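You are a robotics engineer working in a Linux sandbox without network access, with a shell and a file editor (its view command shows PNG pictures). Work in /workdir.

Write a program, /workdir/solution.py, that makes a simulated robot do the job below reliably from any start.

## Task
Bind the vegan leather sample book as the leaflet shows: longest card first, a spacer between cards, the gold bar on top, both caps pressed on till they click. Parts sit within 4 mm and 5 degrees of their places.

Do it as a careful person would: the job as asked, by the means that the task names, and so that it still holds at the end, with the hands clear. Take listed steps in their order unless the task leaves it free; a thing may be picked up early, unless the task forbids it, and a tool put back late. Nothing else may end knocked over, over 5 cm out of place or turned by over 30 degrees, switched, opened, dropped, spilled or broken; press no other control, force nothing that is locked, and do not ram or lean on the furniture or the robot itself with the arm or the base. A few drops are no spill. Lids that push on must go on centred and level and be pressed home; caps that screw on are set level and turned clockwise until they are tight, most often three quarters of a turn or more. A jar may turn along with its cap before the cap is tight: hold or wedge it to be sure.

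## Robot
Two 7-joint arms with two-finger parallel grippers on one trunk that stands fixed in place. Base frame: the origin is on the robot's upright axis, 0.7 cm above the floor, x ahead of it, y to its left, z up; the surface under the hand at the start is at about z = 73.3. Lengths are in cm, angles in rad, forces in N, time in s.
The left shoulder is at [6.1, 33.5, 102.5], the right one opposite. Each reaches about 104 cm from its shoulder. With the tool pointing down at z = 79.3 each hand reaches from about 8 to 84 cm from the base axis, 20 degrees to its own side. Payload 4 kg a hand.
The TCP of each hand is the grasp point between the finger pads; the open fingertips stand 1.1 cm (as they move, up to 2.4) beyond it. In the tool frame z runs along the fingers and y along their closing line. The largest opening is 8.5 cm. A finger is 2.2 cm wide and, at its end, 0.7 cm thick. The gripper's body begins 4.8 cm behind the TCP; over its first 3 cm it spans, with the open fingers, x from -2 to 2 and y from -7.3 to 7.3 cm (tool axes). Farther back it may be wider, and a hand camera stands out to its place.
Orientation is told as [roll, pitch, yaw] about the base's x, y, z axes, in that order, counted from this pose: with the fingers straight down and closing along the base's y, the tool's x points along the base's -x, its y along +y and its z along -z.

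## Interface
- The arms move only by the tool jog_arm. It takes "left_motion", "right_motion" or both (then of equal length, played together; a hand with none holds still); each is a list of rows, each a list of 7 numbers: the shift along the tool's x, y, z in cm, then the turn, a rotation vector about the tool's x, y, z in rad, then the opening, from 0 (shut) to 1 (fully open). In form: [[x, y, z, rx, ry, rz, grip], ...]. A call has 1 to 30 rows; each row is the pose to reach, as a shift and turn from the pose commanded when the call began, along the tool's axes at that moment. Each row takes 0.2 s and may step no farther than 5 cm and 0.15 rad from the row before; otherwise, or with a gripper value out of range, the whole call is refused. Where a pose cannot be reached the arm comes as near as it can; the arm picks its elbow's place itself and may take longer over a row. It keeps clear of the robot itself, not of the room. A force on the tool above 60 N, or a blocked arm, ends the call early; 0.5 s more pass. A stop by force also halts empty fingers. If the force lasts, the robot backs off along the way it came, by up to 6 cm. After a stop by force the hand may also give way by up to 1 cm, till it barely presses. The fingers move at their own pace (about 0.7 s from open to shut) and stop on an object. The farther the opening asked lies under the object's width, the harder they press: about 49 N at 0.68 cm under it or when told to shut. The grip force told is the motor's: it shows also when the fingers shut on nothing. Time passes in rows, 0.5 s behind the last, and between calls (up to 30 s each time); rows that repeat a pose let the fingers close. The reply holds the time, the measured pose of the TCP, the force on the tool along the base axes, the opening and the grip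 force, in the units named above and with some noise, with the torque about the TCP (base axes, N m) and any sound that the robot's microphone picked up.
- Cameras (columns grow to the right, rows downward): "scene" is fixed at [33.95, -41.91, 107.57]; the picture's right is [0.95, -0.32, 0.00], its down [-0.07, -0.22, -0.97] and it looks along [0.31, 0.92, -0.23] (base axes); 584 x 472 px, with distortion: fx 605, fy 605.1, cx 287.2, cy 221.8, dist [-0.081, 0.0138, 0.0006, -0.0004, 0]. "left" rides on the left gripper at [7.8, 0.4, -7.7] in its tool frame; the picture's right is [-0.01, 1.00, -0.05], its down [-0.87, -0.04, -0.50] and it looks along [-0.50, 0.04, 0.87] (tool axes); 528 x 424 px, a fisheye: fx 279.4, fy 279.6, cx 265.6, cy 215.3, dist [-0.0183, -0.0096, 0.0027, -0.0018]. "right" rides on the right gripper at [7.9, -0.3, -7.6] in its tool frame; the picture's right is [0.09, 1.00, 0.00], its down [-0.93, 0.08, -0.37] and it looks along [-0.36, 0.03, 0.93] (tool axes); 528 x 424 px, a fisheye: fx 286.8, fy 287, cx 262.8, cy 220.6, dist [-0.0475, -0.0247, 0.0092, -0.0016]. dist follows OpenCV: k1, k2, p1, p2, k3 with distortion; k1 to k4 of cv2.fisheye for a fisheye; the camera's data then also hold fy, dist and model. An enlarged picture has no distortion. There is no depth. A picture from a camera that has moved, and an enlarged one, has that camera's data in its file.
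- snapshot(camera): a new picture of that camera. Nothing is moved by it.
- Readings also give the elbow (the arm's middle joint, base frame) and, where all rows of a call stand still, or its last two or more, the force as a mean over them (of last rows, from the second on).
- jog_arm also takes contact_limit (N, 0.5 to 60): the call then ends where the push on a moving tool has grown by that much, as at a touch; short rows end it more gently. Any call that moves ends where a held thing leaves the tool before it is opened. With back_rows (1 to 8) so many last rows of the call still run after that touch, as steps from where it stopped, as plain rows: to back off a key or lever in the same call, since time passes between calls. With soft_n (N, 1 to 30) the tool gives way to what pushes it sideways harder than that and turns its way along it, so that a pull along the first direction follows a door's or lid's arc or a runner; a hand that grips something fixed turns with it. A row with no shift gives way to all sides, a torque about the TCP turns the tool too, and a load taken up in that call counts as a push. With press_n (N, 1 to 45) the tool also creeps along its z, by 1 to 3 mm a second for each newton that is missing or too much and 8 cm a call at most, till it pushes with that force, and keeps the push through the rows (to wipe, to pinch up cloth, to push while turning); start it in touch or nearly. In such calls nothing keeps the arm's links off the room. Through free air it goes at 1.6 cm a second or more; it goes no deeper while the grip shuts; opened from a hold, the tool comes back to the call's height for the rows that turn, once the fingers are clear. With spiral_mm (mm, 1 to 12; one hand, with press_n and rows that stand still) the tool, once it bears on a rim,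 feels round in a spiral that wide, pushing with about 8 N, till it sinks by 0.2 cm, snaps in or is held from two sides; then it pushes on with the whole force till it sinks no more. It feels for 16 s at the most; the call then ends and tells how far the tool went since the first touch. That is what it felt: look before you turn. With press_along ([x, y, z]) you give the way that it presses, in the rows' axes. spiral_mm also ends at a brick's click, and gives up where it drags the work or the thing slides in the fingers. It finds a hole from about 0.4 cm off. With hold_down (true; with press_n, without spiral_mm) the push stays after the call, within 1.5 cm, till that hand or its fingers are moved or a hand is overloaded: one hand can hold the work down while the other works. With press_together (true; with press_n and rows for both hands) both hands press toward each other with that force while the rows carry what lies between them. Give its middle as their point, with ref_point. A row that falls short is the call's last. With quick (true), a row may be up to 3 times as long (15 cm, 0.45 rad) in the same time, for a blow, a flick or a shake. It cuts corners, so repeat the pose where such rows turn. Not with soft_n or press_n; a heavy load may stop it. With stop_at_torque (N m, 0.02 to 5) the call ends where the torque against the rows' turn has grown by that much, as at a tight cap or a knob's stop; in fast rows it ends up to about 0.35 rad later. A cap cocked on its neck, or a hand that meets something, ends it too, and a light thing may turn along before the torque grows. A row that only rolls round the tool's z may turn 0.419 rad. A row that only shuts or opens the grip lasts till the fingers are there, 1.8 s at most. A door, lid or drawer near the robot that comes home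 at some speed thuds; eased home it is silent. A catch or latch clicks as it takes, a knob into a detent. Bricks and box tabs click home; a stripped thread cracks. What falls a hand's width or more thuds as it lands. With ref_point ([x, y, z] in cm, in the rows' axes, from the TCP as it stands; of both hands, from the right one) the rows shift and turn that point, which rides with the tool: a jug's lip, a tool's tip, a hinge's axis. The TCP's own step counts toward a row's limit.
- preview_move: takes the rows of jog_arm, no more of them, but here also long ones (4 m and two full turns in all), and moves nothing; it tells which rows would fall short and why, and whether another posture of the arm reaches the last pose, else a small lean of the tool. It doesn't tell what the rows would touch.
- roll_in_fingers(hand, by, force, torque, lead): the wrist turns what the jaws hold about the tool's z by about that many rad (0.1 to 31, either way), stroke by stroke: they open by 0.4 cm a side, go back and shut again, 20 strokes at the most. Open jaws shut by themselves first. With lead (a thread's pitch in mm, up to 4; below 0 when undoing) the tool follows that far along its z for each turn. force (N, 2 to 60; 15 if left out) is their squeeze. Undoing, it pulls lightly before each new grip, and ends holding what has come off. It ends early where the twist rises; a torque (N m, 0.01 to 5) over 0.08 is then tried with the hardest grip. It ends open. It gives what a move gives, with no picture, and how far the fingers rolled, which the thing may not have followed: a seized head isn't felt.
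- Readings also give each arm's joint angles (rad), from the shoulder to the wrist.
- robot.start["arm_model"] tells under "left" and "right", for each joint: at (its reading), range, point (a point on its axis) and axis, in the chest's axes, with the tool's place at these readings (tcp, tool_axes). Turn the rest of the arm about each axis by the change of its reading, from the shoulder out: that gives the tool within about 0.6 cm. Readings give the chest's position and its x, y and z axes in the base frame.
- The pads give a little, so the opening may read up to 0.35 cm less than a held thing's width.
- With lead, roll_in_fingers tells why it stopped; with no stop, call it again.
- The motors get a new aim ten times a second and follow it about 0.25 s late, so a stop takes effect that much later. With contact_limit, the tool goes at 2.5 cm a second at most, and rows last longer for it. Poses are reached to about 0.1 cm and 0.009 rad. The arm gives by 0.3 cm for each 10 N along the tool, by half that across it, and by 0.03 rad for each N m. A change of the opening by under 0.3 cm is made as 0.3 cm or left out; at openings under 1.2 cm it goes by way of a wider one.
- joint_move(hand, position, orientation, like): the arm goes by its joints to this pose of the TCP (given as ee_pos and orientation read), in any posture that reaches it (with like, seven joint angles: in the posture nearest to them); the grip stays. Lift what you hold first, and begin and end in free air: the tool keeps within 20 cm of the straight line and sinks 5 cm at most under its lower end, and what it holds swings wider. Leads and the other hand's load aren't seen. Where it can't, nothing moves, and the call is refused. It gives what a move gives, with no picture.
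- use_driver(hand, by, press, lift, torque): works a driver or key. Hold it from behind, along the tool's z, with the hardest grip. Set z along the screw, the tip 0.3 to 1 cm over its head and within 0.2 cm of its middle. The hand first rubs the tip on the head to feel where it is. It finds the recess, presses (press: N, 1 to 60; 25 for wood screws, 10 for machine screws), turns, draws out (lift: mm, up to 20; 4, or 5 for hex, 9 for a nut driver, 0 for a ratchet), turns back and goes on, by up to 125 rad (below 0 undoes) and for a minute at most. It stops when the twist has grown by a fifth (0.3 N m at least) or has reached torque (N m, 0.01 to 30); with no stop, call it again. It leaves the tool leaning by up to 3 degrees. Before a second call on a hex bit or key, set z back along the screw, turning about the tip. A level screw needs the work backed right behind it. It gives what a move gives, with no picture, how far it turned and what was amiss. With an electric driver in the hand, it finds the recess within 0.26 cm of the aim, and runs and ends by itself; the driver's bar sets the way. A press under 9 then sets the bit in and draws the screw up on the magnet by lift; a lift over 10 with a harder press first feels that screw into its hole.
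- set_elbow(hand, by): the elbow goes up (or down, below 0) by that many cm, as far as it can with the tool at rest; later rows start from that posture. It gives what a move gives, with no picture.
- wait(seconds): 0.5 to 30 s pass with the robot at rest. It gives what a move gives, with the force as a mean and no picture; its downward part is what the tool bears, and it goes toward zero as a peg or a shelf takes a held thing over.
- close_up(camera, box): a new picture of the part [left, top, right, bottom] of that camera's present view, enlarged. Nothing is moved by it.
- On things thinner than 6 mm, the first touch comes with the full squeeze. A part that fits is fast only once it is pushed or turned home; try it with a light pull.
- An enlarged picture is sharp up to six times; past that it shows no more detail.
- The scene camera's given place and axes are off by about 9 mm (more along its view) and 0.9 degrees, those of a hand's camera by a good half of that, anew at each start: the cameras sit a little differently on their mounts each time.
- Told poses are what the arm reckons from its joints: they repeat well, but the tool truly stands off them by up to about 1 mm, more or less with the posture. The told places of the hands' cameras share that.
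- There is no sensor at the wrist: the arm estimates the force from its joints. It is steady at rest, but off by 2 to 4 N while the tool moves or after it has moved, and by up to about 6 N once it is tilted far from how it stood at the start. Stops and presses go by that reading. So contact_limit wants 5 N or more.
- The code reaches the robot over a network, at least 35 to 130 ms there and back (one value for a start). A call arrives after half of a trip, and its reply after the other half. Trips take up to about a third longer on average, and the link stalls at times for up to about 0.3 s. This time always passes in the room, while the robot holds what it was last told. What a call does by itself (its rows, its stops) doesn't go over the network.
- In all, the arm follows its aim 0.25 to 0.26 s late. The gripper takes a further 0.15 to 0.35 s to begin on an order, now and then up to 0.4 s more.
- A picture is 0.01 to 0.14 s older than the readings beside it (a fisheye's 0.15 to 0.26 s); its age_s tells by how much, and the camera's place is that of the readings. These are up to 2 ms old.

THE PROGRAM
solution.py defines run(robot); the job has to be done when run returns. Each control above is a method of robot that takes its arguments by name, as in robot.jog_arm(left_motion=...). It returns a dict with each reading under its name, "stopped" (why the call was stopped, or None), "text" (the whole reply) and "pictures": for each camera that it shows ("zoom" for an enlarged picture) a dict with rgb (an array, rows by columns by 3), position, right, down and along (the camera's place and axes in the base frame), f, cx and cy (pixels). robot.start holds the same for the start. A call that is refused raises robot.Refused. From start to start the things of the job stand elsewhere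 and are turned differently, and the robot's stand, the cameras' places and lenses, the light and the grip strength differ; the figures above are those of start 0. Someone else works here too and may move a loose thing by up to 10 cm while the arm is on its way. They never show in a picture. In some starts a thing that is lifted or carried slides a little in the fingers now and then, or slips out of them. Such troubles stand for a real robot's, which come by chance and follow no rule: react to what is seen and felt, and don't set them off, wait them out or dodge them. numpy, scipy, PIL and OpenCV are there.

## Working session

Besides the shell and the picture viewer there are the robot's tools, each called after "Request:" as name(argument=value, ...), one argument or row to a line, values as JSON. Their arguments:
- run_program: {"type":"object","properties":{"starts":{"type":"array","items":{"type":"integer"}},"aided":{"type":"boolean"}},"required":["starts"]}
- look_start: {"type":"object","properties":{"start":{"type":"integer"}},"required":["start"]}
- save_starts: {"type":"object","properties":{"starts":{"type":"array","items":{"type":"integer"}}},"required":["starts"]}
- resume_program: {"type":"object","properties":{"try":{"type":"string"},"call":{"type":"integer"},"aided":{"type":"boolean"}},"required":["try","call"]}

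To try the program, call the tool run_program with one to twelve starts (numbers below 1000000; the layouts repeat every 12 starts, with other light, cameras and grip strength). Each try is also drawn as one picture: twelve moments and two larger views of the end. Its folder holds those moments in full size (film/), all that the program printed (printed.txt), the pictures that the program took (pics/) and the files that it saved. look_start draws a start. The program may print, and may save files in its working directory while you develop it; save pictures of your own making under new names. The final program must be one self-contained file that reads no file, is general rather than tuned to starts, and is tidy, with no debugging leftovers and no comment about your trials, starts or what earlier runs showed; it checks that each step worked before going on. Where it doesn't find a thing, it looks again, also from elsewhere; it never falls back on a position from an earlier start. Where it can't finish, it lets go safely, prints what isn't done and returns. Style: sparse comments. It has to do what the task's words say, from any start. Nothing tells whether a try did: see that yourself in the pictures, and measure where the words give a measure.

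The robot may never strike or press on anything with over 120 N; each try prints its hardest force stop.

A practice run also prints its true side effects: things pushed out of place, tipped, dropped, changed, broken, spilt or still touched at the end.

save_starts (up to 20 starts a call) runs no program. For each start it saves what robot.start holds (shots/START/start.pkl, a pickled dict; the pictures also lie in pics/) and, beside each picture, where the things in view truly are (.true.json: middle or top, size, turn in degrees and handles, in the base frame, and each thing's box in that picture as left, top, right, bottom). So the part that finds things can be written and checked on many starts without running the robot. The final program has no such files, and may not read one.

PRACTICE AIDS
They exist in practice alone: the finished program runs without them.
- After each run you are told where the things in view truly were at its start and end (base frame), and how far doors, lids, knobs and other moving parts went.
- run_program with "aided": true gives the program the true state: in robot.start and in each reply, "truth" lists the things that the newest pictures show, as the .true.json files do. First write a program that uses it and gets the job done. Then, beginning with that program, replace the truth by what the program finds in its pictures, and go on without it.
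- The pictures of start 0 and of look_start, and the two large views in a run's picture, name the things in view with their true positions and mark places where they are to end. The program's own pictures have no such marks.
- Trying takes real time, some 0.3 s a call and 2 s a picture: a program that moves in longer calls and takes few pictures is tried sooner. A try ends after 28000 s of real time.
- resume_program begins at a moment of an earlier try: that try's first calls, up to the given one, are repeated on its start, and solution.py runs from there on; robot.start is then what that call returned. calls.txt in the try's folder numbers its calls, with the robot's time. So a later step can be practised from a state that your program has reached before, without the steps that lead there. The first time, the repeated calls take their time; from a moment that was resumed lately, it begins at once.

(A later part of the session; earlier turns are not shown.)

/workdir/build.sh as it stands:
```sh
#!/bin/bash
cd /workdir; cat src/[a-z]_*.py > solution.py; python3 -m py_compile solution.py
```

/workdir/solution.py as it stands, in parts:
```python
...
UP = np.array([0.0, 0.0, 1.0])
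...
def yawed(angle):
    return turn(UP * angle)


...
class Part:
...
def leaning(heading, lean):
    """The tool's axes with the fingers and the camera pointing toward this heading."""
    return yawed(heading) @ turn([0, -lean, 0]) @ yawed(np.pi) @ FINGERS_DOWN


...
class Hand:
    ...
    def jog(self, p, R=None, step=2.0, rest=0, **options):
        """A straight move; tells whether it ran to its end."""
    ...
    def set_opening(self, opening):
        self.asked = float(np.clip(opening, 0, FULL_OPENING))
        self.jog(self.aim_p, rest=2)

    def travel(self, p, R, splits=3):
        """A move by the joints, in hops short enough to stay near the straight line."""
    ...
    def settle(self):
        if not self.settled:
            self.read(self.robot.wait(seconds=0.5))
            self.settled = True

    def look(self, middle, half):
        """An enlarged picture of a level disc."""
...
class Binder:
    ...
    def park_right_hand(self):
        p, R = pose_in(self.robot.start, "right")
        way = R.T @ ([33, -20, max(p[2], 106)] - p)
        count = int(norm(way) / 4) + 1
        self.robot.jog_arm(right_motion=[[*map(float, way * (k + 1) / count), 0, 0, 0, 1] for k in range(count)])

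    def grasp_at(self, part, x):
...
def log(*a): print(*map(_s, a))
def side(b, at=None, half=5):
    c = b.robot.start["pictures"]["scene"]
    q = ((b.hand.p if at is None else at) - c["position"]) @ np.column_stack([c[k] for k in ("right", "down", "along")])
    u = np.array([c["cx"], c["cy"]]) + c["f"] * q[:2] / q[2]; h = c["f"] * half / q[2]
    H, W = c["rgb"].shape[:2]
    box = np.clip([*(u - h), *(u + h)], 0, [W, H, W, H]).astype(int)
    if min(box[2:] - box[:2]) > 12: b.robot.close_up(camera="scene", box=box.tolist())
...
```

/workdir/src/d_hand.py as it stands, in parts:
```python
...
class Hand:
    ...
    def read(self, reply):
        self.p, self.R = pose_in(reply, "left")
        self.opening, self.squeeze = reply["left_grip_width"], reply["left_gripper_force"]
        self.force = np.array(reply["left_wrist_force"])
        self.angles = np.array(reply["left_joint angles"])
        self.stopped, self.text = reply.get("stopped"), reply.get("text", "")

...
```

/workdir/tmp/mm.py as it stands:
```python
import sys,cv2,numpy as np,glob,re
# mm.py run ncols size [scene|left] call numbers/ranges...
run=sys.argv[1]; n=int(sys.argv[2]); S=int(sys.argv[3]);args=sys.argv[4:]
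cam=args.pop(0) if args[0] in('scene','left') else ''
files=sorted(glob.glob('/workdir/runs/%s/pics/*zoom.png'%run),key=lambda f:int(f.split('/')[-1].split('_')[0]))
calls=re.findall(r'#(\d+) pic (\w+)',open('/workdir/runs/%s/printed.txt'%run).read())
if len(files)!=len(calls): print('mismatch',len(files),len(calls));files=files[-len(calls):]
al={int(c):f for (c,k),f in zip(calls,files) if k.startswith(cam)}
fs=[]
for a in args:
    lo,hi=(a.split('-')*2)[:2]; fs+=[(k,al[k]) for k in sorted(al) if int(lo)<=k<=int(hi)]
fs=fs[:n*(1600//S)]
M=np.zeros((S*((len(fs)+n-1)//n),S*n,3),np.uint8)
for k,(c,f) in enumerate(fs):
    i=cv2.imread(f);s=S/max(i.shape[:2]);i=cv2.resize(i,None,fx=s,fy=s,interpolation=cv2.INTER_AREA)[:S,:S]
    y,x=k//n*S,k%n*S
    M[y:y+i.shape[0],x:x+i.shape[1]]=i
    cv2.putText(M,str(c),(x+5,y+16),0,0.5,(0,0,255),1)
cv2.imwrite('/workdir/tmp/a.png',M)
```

View /workdir/tmp/a.png

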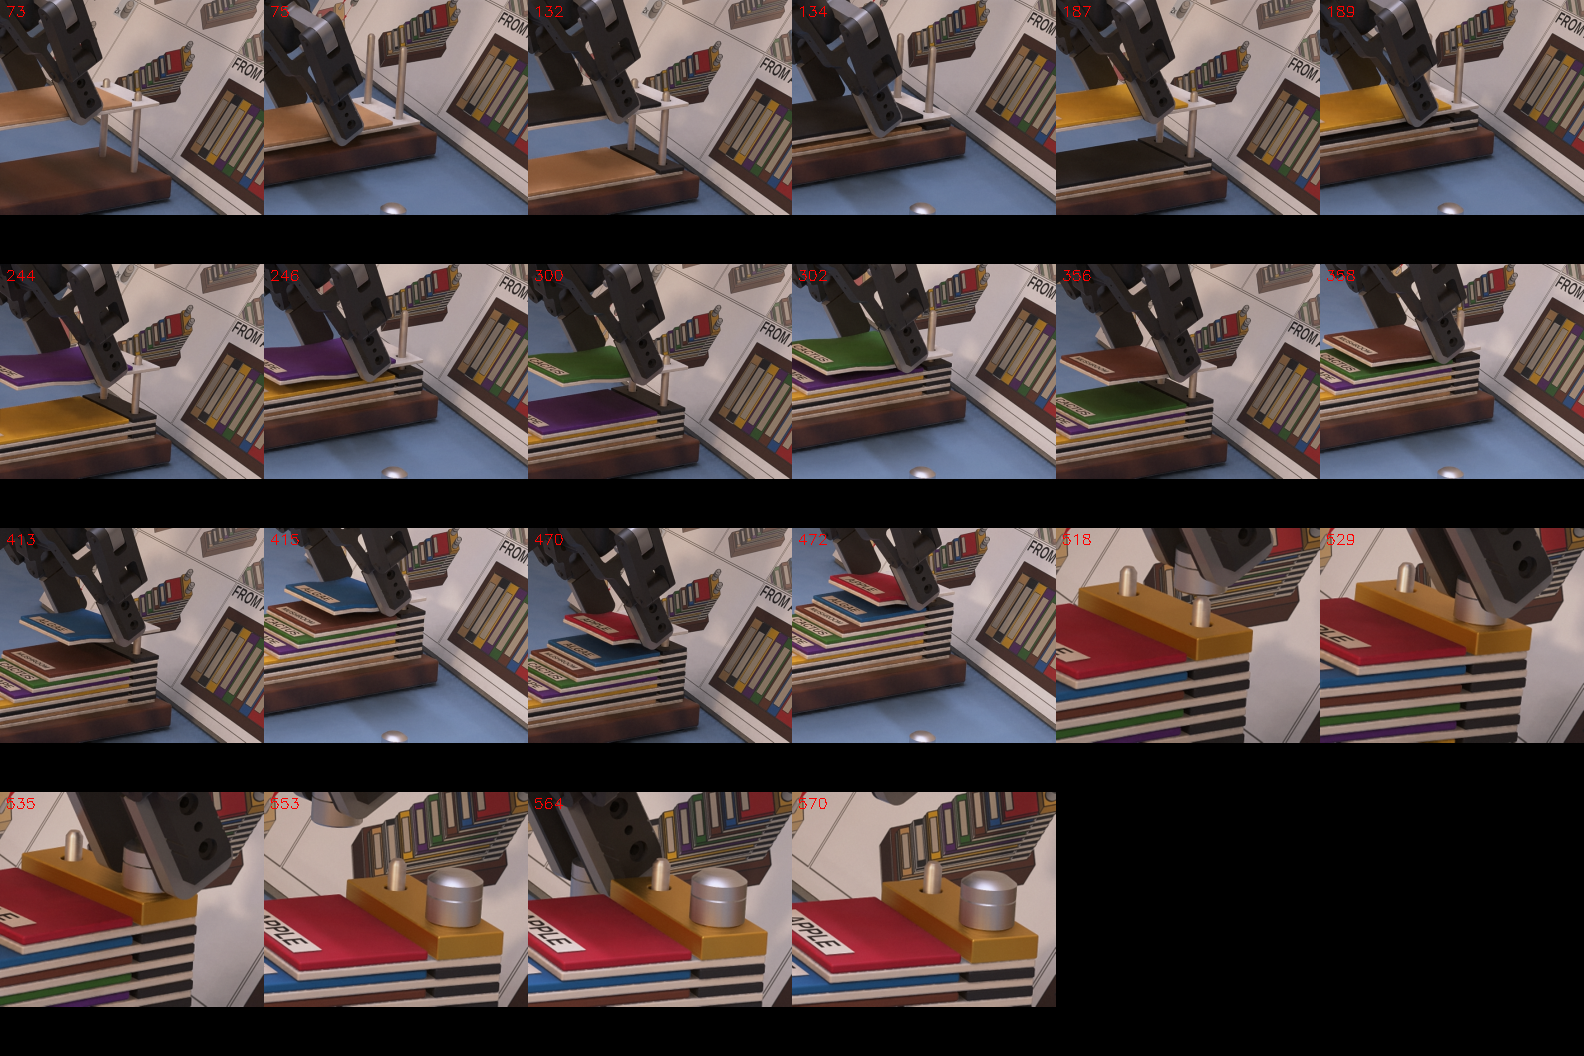

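```bash
cd /workdir && python3 - <<'E'
import re
for s in (0,1):
    t=open(f'runs/012_start{s}/printed.txt').read()
    for blk in t.split('=====')[1:]:
        ws=re.findall(r' w ([\d.]+) ([\d.]+)',blk)
        out=[];
        for w,f in ws:
            k=(w,round(float(f)/2))
            if not out or out[-1][0]!=k: out.append((k,f))
        print(blk.split('\n')[0],' '.join(f'{k[0]}/{f}' for k,f in out[1:-1]))
E
grep -h "^placed" runs/012_start0/printed.txt runs/012_start1/printed.txt | sed 's/tilt -\?0.0 -\?0.0//; s/s0.9[0-9]* //g' | cut -c8-170
```

```text
 card 0 6.53/0.0 5.52/3.3 5.52/2.7 5.52/3.0 5.52/2.7 5.52/3.0
 spacer 0 5.52/0.5 5.92/0.0 5.52/4.2
 card 1 5.52/0.7 5.52/1.3 5.8/0.1 5.52/4.4
 spacer 1 5.52/3.7
 card 2 6.55/0.2 6.6/0.0 5.52/5.1 5.52/4.8 5.52/5.4 5.52/4.9 5.52/5.3
 spacer 2 5.52/3.6 6.55/0.0
 card 3 5.47/3.8
 spacer 3 5.52/5.0 5.52/5.1
 card 4 5.47/4.3
 spacer 4 5.52/5.7 5.52/5.0 5.52/5.4 5.52/4.9
 card 5 5.52/5.7 5.52/4.8 5.52/5.5
 spacer 5 6.28/0.0 5.52/3.9 6.6/0.1 6.55/0.1
 card 6 5.47/4.6
 spacer 6 5.52/5.4 5.52/4.9 5.52/5.3 5.52/4.9 5.52/5.1
 card 7 5.44/3.7
 bar 7 5.52/17.6
 cap 2.71/0.0 1.44/48.9 1.44/49.3 1.44/48.7
 cap 2.71/0.1 1.44/48.8 1.44/49.5 1.44/49.0 1.44/49.6 1.44/48.5 1.44/49.2 1.44/48.5 1.44/49.1 1.44/49.0
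 card 0 6.24/0.1 5.25/0.2 5.64/0.2 5.2/2.1 5.59/0.1 5.2/3.6
 spacer 0 5.2/3.6
 card 1 5.2/4.3
 spacer 1 5.2/4.3
 card 2 5.2/4.9 5.2/5.1 5.2/4.7
 spacer 2 5.2/3.8
 card 3 5.15/4.4
 spacer 3 5.2/4.1
 card 4 6.24/0.0 6.29/0.1 5.2/4.7 5.2/5.2 5.2/4.7
 spacer 4 5.2/4.6
 card 5 5.2/4.9 5.2/5.1 5.2/4.9 5.2/5.3 5.2/4.4
 spacer 5 5.2/3.7
 card 6 5.2/4.4 5.15/3.7
 spacer 6 6.24/0.1 6.29/0.1 6.24/0.1 5.2/4.3
 card 7 6.24/0.0 6.29/0.0 5.2/5.1 5.2/4.6
 bar 7 5.2/20.8 5.2/21.4 5.2/20.9 5.2/21.2 5.2/20.9 5.2/21.1 5.2/20.9
 cap 2.6/0.1 1.35/42.2 1.35/43.1 1.35/42.5 1.35/43.1 1.35/42.6 1.35/43.0 1.35/42.7
 cap 2.55/0.0 1.35/43.1 1.35/42.7 1.35/43.1 1.35/42.9 1.35/43.1 1.35/42.9 2.03/0.0
<card0 [87.05 35.64 75.21] yaw 3.9  q1.00> <card0 [87.01 35.7  75.28] yaw 4.1 tilt -0.0 1.0 q0.88> [0.972 0.955 0.998]
<spacer [87.05 35.64 75.51] yaw 3.9  q1.00> <spacer [87.04 35.62 75.52] yaw 4.0 tilt -0.0 -0.2 q0.73> [0.189 0.173 0.176]
<card1 [87.06 35.66 75.76] yaw 4.0  q1.00> <card1 [87.   35.65 75.81] yaw 4.1 tilt -0.0 -0.2 q0.89> [0.906 0.876 0.908]
<spacer [87.04 35.65 76.05] yaw 3.9  q0.96> <spacer [87.05 35.68 76.11] yaw 3.9 tilt 0.1 -0.1 q0.84> [0.275 0.255 0.272]
<card2 [87.03 35.64 76.3 ] yaw 4.0  q1.00> <card2 [87.05 35.69 76.4 ] yaw 3.8 tilt 0.2 0.8 q0.87> [0.864 0.829 0.86 ]
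<spacer [87.05 35.66 76.59] yaw 3.9  q0.98> <spacer [87.04 35.64 76.58] yaw 3.9 tilt 0.1 -0.0 q0.83> [0.233 0.215 0.229]
<card3 [87.02 35.65 76.84] yaw 4.0  q0.99> <card3 [86.98 35.66 76.94] yaw 3.8 tilt -0.0 0.8 q0.91> [0.918 0.884 0.915]
<spacer [87.04 35.64 77.14] yaw 3.9  q1.00> <spacer [87.09 35.61 77.22] yaw 2.8 tilt -0.2 -0.1 q0.74> [0.262 0.247 0.258]
<card4 [87.04 35.65 77.38] yaw 4.0  q0.99> <card4 [87.03 35.65 77.44] yaw 4.1 tilt -0.3 0.1 q0.90> [0.876 0.843 0.874]
<spacer [87.07 35.63 77.68] yaw 4.0  q1.00> <spacer [87.06 35.68 77.66] yaw 3.7 tilt -0.1 -0.1 q0.84> [0.256 0.232 0.246]
<card5 [87.03 35.65 77.92] yaw 4.1  q0.99> <card5 [87.02 35.62 78.  ] yaw 3.5 tilt -0.1 0.1 q0.89> [1.006 0.98  1.014]
<spacer [87.05 35.65 78.22] yaw 4.0  q1.00> <spacer [87.05 35.65 78.21] yaw 4.1 tilt -0.0 -0.4 q0.89> [0.233 0.208 0.224]
<card6 [87.05 35.65 78.47] yaw 4.1  q0.97> <card6 [87.11 35.68 78.55] yaw 3.7 tilt -0.2 0.0 q0.89> [0.956 0.929 0.97 ]
<spacer [87.03 35.65 78.76] yaw 4.0  q1.00> <spacer [87.02 35.61 78.87] yaw 4.1 tilt 0.2 -0.2 q0.87> [0.26  0.238 0.257]
<card7 [87.04 35.64 79.01] yaw 4.1  q0.97> <card7 [87.07 35.68 79.13] yaw 4.4 tilt -0.5 0.3 q0.79> [0.976 0.947 0.978]
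<bar [87.03 35.65 79.7 ] yaw 4.1  q0.88> <bar [87.14 35.66 79.79] yaw 4.2 tilt -0.1 0.2 q0.89> [0.813 0.602 0.268]
<card0 [82.3  41.72 76.35] yaw 6.9  q0.99> <card0 [82.32 41.71 76.39] yaw 6.7 tilt 0.1 0.9 q0.82> [0.978 0.98  0.979]
<spacer [82.28 41.74 76.63] yaw 6.9  q0.98> <spacer [82.29 41.73 76.66] yaw 6.9 tilt -0.1 -0.1 q0.75> [0.208 0.186 0.192]
<card1 [82.31 41.73 76.86] yaw 6.8  q0.97> <card1 [82.3  41.72 76.9 ] yaw 7.0 tilt -0.0 0.2 q0.91> [0.942 0.938 0.927]
<spacer [82.31 41.73 77.14] yaw 6.9  q0.93> <spacer [82.33 41.78 77.18] yaw 7.2 tilt -0.1 -0.2 q0.82> [0.26  0.238 0.24 ]
<card2 [82.37 41.75 77.37] yaw 7.0  q0.98> <card2 [82.4  41.68 77.46] yaw 7.0 tilt 0.1 0.8 q0.92> [0.935 0.931 0.919]
<spacer [82.37 41.75 77.65] yaw 7.0  q0.99> <spacer [82.36 41.72 77.68] yaw 7.1 tilt -0.1 -0.1 q0.78> [0.206 0.183 0.186]
<card3 [82.37 41.74 77.89] yaw 7.0  q1.00> <card3 [82.43 41.73 77.94] yaw 6.9 tilt -0.2 0.4 q0.89> [0.937 0.93  0.915]
<spacer [82.4  41.72 78.17] yaw 7.0  q0.99> <spacer [82.37 41.72 78.15] yaw 6.8 tilt -0.1 -0.1 q0.82> [0.215 0.192 0.192]
<card4 [82.42 41.75 78.4 ] yaw 7.1  q0.97> <card4 [82.38 41.78 78.48] yaw 7.1 tilt -0.2 0.3 q0.86> [1.042 1.045 1.035]
<spacer [82.43 41.76 78.68] yaw 7.0  q1.00> <spacer [82.49 41.76 78.84] yaw 6.6 tilt -0.0 -0.1 q0.74> [0.234 0.211 0.215]
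<card5 [82.5  41.73 78.91] yaw 6.8  q0.98> <card5 [82.46 41.76 78.97] yaw 6.6 tilt -0.1 0.4 q0.89> [1.03  1.029 1.026]
<spacer [82.49 41.74 79.19] yaw 6.8  q1.00> <spacer [82.48 41.83 79.21] yaw 7.5 tilt -0.2 -0.1 q0.80> [0.212 0.187 0.189]
<card6 [82.51 41.75 79.43] yaw 6.9  q0.98> <card6 [82.52 41.73 79.51] yaw 6.9 tilt -0.0 0.3 q0.90> [0.943 0.942 0.937]
<spacer [82.48 41.74 79.7 ] yaw 6.9  q1.00> <spacer [82.5  41.78 79.69] yaw 7.1 tilt -0.0 -0.4 q0.88> [0.207 0.181 0.177]
<card7 [82.52 41.76 79.94] yaw 6.9  q1.00> <card7 [82.56 41.78 80.05] yaw 6.9 tilt -0.1 0.7 q0.91> [1.001 1.001 0.993]
<bar [82.54 41.74 80.59] yaw 6.9  q0.81> <bar [82.56 41.79 80.56] yaw 6.9 tilt -0.0 0.2 q0.89> [0.544 0.395 0.124]
```

```bash
cd /workdir && ./build.sh; cat >> solution.py <<'E'
def _run(robot):
    b=Binder(robot);h=b.hand
    b.park_right_hand()
    h.travel(np.array([55.0, 45, 110]), leaning(0, 0.26), splits=0)
    h.mount=np.array([ 0.007,0.007,-0.001,-0.134,0.303,-0.87 ]);b.bench.scale=0.986;b.bench.table_z=73.36
    part=Part('card',np.array([69.3,11.1,75.28])+yawed(np.radians(-17.2))@[5.22,0,0],yawed(np.radians(-17.2)),0.986,1,2)
    g=b.grasp_at(part,-5);g.p[2]-=0.6
    h.travel(g.p+8*UP,g.R);h.set_opening(6.5);h.jog(g.p,g.R)
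    h.set_opening(5.45);h.jog(g.p+2*UP,g.R)
    for w in [5.0,4.4,3.5,2,0]:
        h.set_opening(w);h.settle();log('sq',w,h.opening)
        side(b,h.p-2*UP,7)
    h.look(h.p-2*UP,7)
    h.jog(g.p+0.7*UP,g.R,contact_limit=8)
    h.set_opening(6.3)
    h.jog(g.p+5*UP);side(b,g.p-2*UP,7);h.look(g.p-2*UP,7)
E
```

```text
(no output)
```

Request:
run_program(
  starts=[0],
)

```text
start 0: the program ran to its end; ended at 42 s after 30 calls; force stops 0; side effects: none; picture: runs/013_start0/film.png
truly, at the start (base frame, cm): sample book base middle [80.7, 35.2, 76.9], turned -86.0 degrees; cork sample card middle [74.2, 61.5, 75.3], turned -111.0 degrees; spacer strip middle [60.4, 45.5, 75.2], turned -23.0 degrees; vinyl sample card middle [71.4, 20.1, 75.3], turned -107.0 degrees; spacer strip middle [58.8, 41.4, 75.2], turned -16.0 degrees; pineapple sample card middle [69.3, 11.1, 75.3], turned -107.0 degrees; spacer strip middle [57.0, 37.3, 75.2], turned -11.0 degrees; grape sample card middle [72.7, 52.2, 75.3], turned -111.0 degrees; spacer strip middle [55.4, 32.4, 75.2], turned 174.0 degrees; cactus sample card middle [57.1, 24.5, 75.3], turned -107.0 degrees; spacer strip middle [67.2, 42.8, 75.2], turned -12.0 degrees; mushroom sample card middle [61.4, 66.4, 75.3], turned -111.0 degrees; spacer strip middle [65.0, 38.4, 75.2], turned 164.0 degrees; algae sample card middle [55.6, 15.3, 75.3], turned -107.0 degrees; spacer strip middle [63.4, 33.9, 75.2], turned 147.0 degrees; apple sample card middle [59.2, 57.4, 75.3], turned -111.0 degrees
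truly, at the end (base frame, cm): sample book base middle [80.7, 35.2, 76.9], turned -86.0 degrees; cork sample card middle [74.2, 61.5, 75.3], turned -111.0 degrees; spacer strip middle [60.4, 45.5, 75.2], turned -23.0 degrees; vinyl sample card middle [71.5, 20.0, 75.3], turned -107.0 degrees; spacer strip middle [58.8, 41.4, 75.2], turned -16.0 degrees; pineapple sample card middle [69.4, 11.1, 75.3], turned -107.0 degrees; spacer strip middle [57.0, 37.3, 75.2], turned -11.0 degrees; grape sample card middle [72.7, 52.2, 75.3], turned -111.0 degrees; spacer strip middle [55.4, 32.4, 75.2], turned 174.0 degrees; cactus sample card middle [57.1, 24.5, 75.3], turned -107.0 degrees; spacer strip middle [67.2, 42.8, 75.2], turned -12.0 degrees; mushroom sample card middle [61.4, 66.4, 75.3], turned -111.0 degrees; spacer strip middle [65.0, 38.4, 75.2], turned 164.0 degrees; algae sample card middle [55.6, 15.3, 75.3], turned -107.0 degrees; spacer strip middle [63.4, 33.9, 75.2], turned 147.0 degrees; apple sample card middle [59.2, 57.4, 75.3], turned -111.0 degrees
```

```bash
cd /workdir && python3 tmp/mm.py 013_start0 4 396 0-200; grep -B1 "^sq" runs/013_start0/printed.txt | sed 's/ q \[[^]]*\]//'; grep "heard\|stopped" runs/013_start0/printed.txt
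```

```text
  #10 wait [69.17, 11.18, 78.34] F [-0.1, 0.0, 0.4] w 4.92 7.0
sq 5.000 4.920
--
  #13 wait [69.17, 11.18, 78.34] F [0.0, 0.0, 0.4] w 4.44 6.4
sq 4.400 4.440
--
  #16 wait [69.17, 11.18, 78.34] F [-0.1, 0.1, 0.4] w 3.31 7.1
sq 3.500 3.310
--
  #19 wait [69.17, 11.18, 78.34] F [-0.1, 0.0, 0.4] w 2.33 19.7
sq 2 2.330
--
  #22 wait [69.17, 11.18, 78.34] F [-0.1, 0.0, 0.4] w 2.33 45.9
sq 0 2.330
  #25 jog_arm [69.25, 11.12, 77.67] F [-0.2, -0.5, 1.8] w 2.33 46.9 q [0.4, 0.9, 0.0, 1.6, 0.0, 0.1, -0.1] stopped in row 1 (left hand): the force on the tool changed by as much as was asked; the commanded pose now lies on the row's line, as far along as the tool got
```

View /workdir/tmp/a.png

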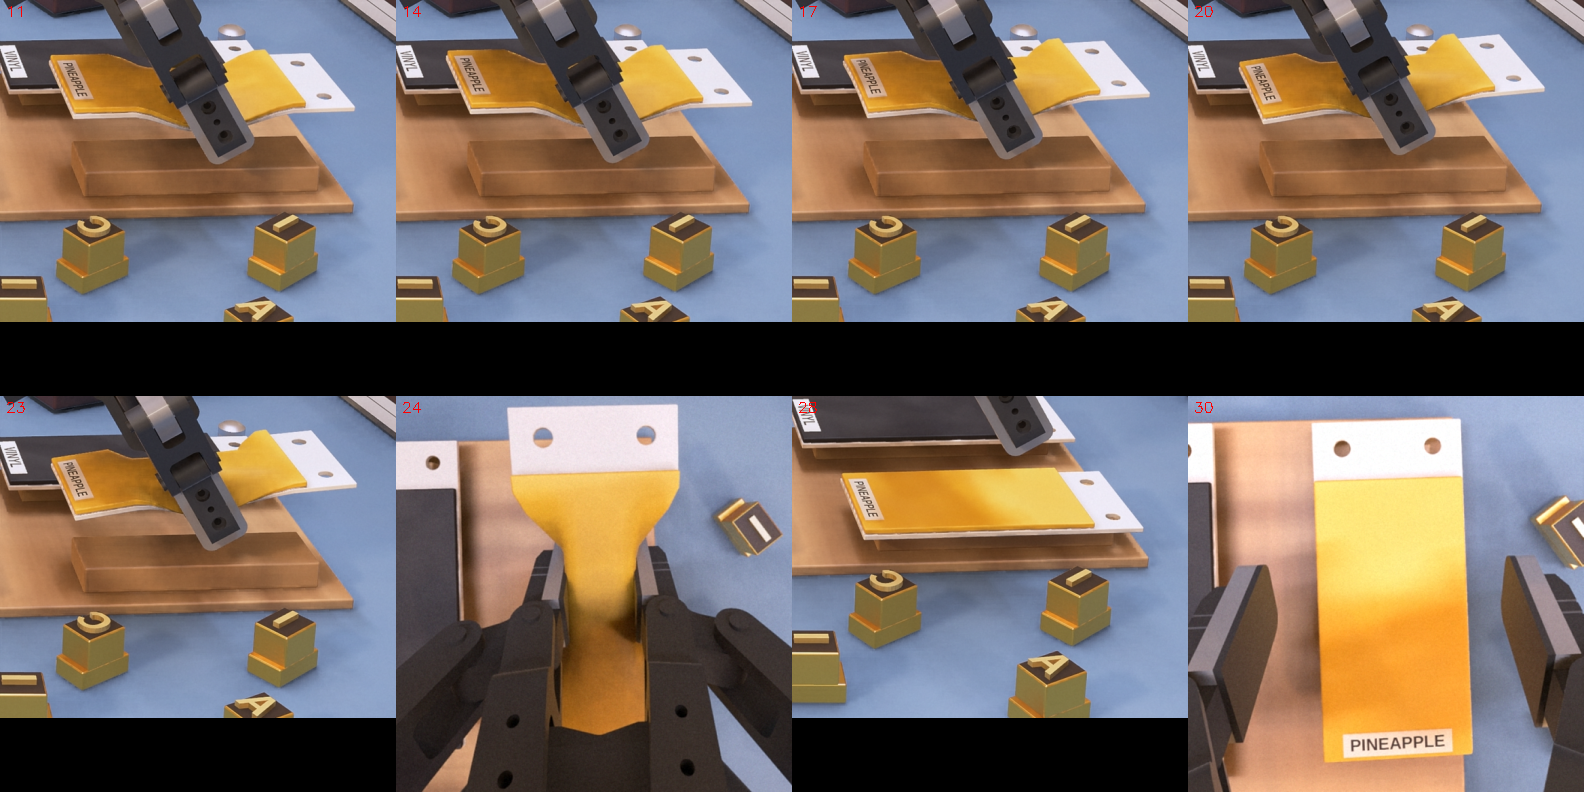

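```bash
cd /workdir && grep -v "wait\|^ *$" runs/012_start7/printed.txt | sed 's/ F \[[^]]*\]//' | sed -n '/^cal/,$p' | cut -c1-150 | head -52; python3 tmp/mm.py 012_start7 6 264 45-80
```

```text
cal [-0.001 -0.004 -0.011  0.323 -0.1   -0.209] 0.967 [7, 7, 7, 5, 6, 7] 7
stock <card5 [56.83 73.44 75.68] yaw 9.1 tilt 0.2 0.2 s0.967 q1.00>
stock <card3 [76.39 67.34 75.55] yaw 9.3 tilt 0.2 -0.0 s0.967 q1.00>
stock <bar [59.78 39.8  75.6 ] yaw 110.1 tilt 0.3 0.0 s0.967 q1.00>
stock <card1 [71.22 31.53 75.57] yaw 5.0 tilt -0.1 0.3 s0.967 q1.00>
stock <card2 [72.12 22.41 75.52] yaw 5.2 tilt 0.9 0.2 s0.967 q1.00>
stock <card4 [52.85 30.03 75.7 ] yaw 5.1 tilt 0.3 0.2 s0.967 q1.00>
stock <card6 [53.77 20.91 75.63] yaw 4.9 tilt 0.1 0.1 s0.967 q0.99>
stock <spacer [56.85 54.88 75.8 ] yaw 88.4 tilt -0.2 -0.1 s0.967 q0.99>
stock <spacer [50.34 47.56 75.61] yaw 101.8 tilt -0.2 -0.0 s0.967 q0.99>
stock <spacer [49.37 53.03 75.87] yaw 116.0 tilt -0.1 -0.1 s0.967 q0.98>
stock <spacer [52.58 38.51 75.59] yaw 79.2 tilt 0.3 -0.2 s0.967 q0.98>
stock <spacer [51.1 43.5 75.6] yaw 109.1 tilt -0.2 -0.0 s0.967 q0.98>
stock <card0 [74.73 76.37 75.71] yaw 9.5 tilt 0.3 0.6 s0.967 q0.98>
stock <spacer [57.97 49.99 75.53] yaw 94.1 tilt 0.1 -0.3 s0.967 q0.97>
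stock <spacer [58.52 44.93 74.76] yaw 103.0 tilt -0.2 0.0 s0.967 q0.97>
stock <card7 [58.41 64.42 75.6 ] yaw 9.2 tilt 0.0 -0.0 s0.967 q0.96>
stock <cap [65.59 41.98 74.94] yaw 3.0 tilt 0.0 0.0 s0.967 q0.96>
stock <cap [62.66 52.89 74.94] yaw 1.8 tilt 0.0 -0.0 s0.967 q0.95>
stock <bar [89.41 28.1  72.19] yaw 72.4 tilt 0.1 0.0 s0.967 q0.79>
stock <spacer [88.38 31.46 74.23] yaw 105.0 tilt 0.4 0.0 s0.967 q0.74>
stock <cap [86.98 63.05 74.94] yaw 15.0 tilt -0.0 -0.0 s0.967 q0.43>
stock <cap [86.46 30.73 74.94] yaw 5.4 tilt 0.0 0.0 s0.967 q0.42>
stock <cap [86.03 61.51 74.94] yaw 6.6 tilt -0.0 -0.0 s0.967 q0.39>
stock <cap [86.8  65.95 74.94] yaw 2.5 tilt 0.0 0.0 s0.967 q0.38>
  #45 joint_move [72.56, 44.68, 84.44] w 8.51 0.0 q [-0.4, 1.1, -0.1, 0.7, -0.4, 1.4, 1.8]
  #47 pic left 11
tips <posts [77.92 39.77 80.93] yaw -74.9 tilt 0.0 0.0 s0.967 q0.95>
  #48 joint_move [72.46, 44.84, 84.47] w 8.51 0.0 q [-0.5, 0.9, -0.2, 1.4, -0.4, 0.6, 1.2]
  #49 joint_move [72.51, 44.87, 84.39] w 8.51 0.1 q [-0.4, 0.8, -0.2, 1.5, -0.2, 0.4, 0.6]
  #50 joint_move [72.49, 45.0, 84.45] w 8.51 0.1 q [-0.1, 0.8, 0.1, 1.6, 0.0, 0.3, -0.1]
  #51 joint_move [72.43, 45.06, 84.46] w 8.51 0.2 q [0.1, 0.8, 0.2, 1.5, 0.3, 0.4, -0.8]
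  #52 joint_move [72.45, 45.13, 84.44] w 8.51 0.1 q [0.1, 0.9, 0.2, 1.3, 0.4, 0.8, -1.3]
  #53 joint_move [72.43, 45.26, 84.44] w 8.51 0.1 q [0.1, 1.2, 0.2, 0.5, 0.3, 1.5, -1.9]
  #55 pic left 12
tips
  #56 joint_move [72.3, 45.67, 84.42] w 8.51 0.1 q [0.1, 0.9, 0.2, 1.3, 0.4, 0.8, -1.3]
  #57 joint_move [72.26, 45.92, 84.33] w 8.51 0.0 q [0.1, 0.8, 0.2, 1.5, 0.3, 0.4, -0.8]
  #58 joint_move [72.17, 46.12, 84.34] w 8.51 0.0 q [-0.2, 0.8, 0.0, 1.6, 0.0, 0.3, -0.1]
  #59 joint_move [72.12, 46.33, 84.38] w 8.51 0.1 q [-0.4, 0.8, -0.2, 1.5, -0.2, 0.4, 0.6]
  #60 joint_move [72.07, 46.55, 84.36] w 8.51 0.0 q [-0.5, 0.9, -0.3, 1.4, -0.4, 0.6, 1.2]
  #61 joint_move [71.98, 46.98, 84.44] w 8.51 0.1 q [-0.5, 1.2, -0.2, 0.7, -0.4, 1.4, 1.8]
  #63 pic left 13
tips <posts [77.95 39.8  80.93] yaw -74.9 tilt 0.0 0.0 s0.967 q0.79>
  #64 joint_move [71.79, 47.64, 84.47] w 8.51 0.1 q [0.0, 1.2, 0.2, 0.6, 0.3, 1.5, -1.9]
  #66 pic left 14
tips
  #67 joint_move [71.08, 50.79, 84.46] w 8.51 0.0 q [-0.5, 1.2, -0.2, 0.6, -0.4, 1.5, 1.8]
  #69 pic left 15
tips
  #70 joint_move [71.02, 50.95, 84.49] w 8.51 0.0 q [-0.6, 0.9, -0.2, 1.3, -0.4, 0.7, 1.3]
  #71 joint_move [70.99, 51.03, 84.55] w 8.51 0.0 q [-0.5, 0.8, -0.2, 1.5, -0.2, 0.4, 0.7]
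```

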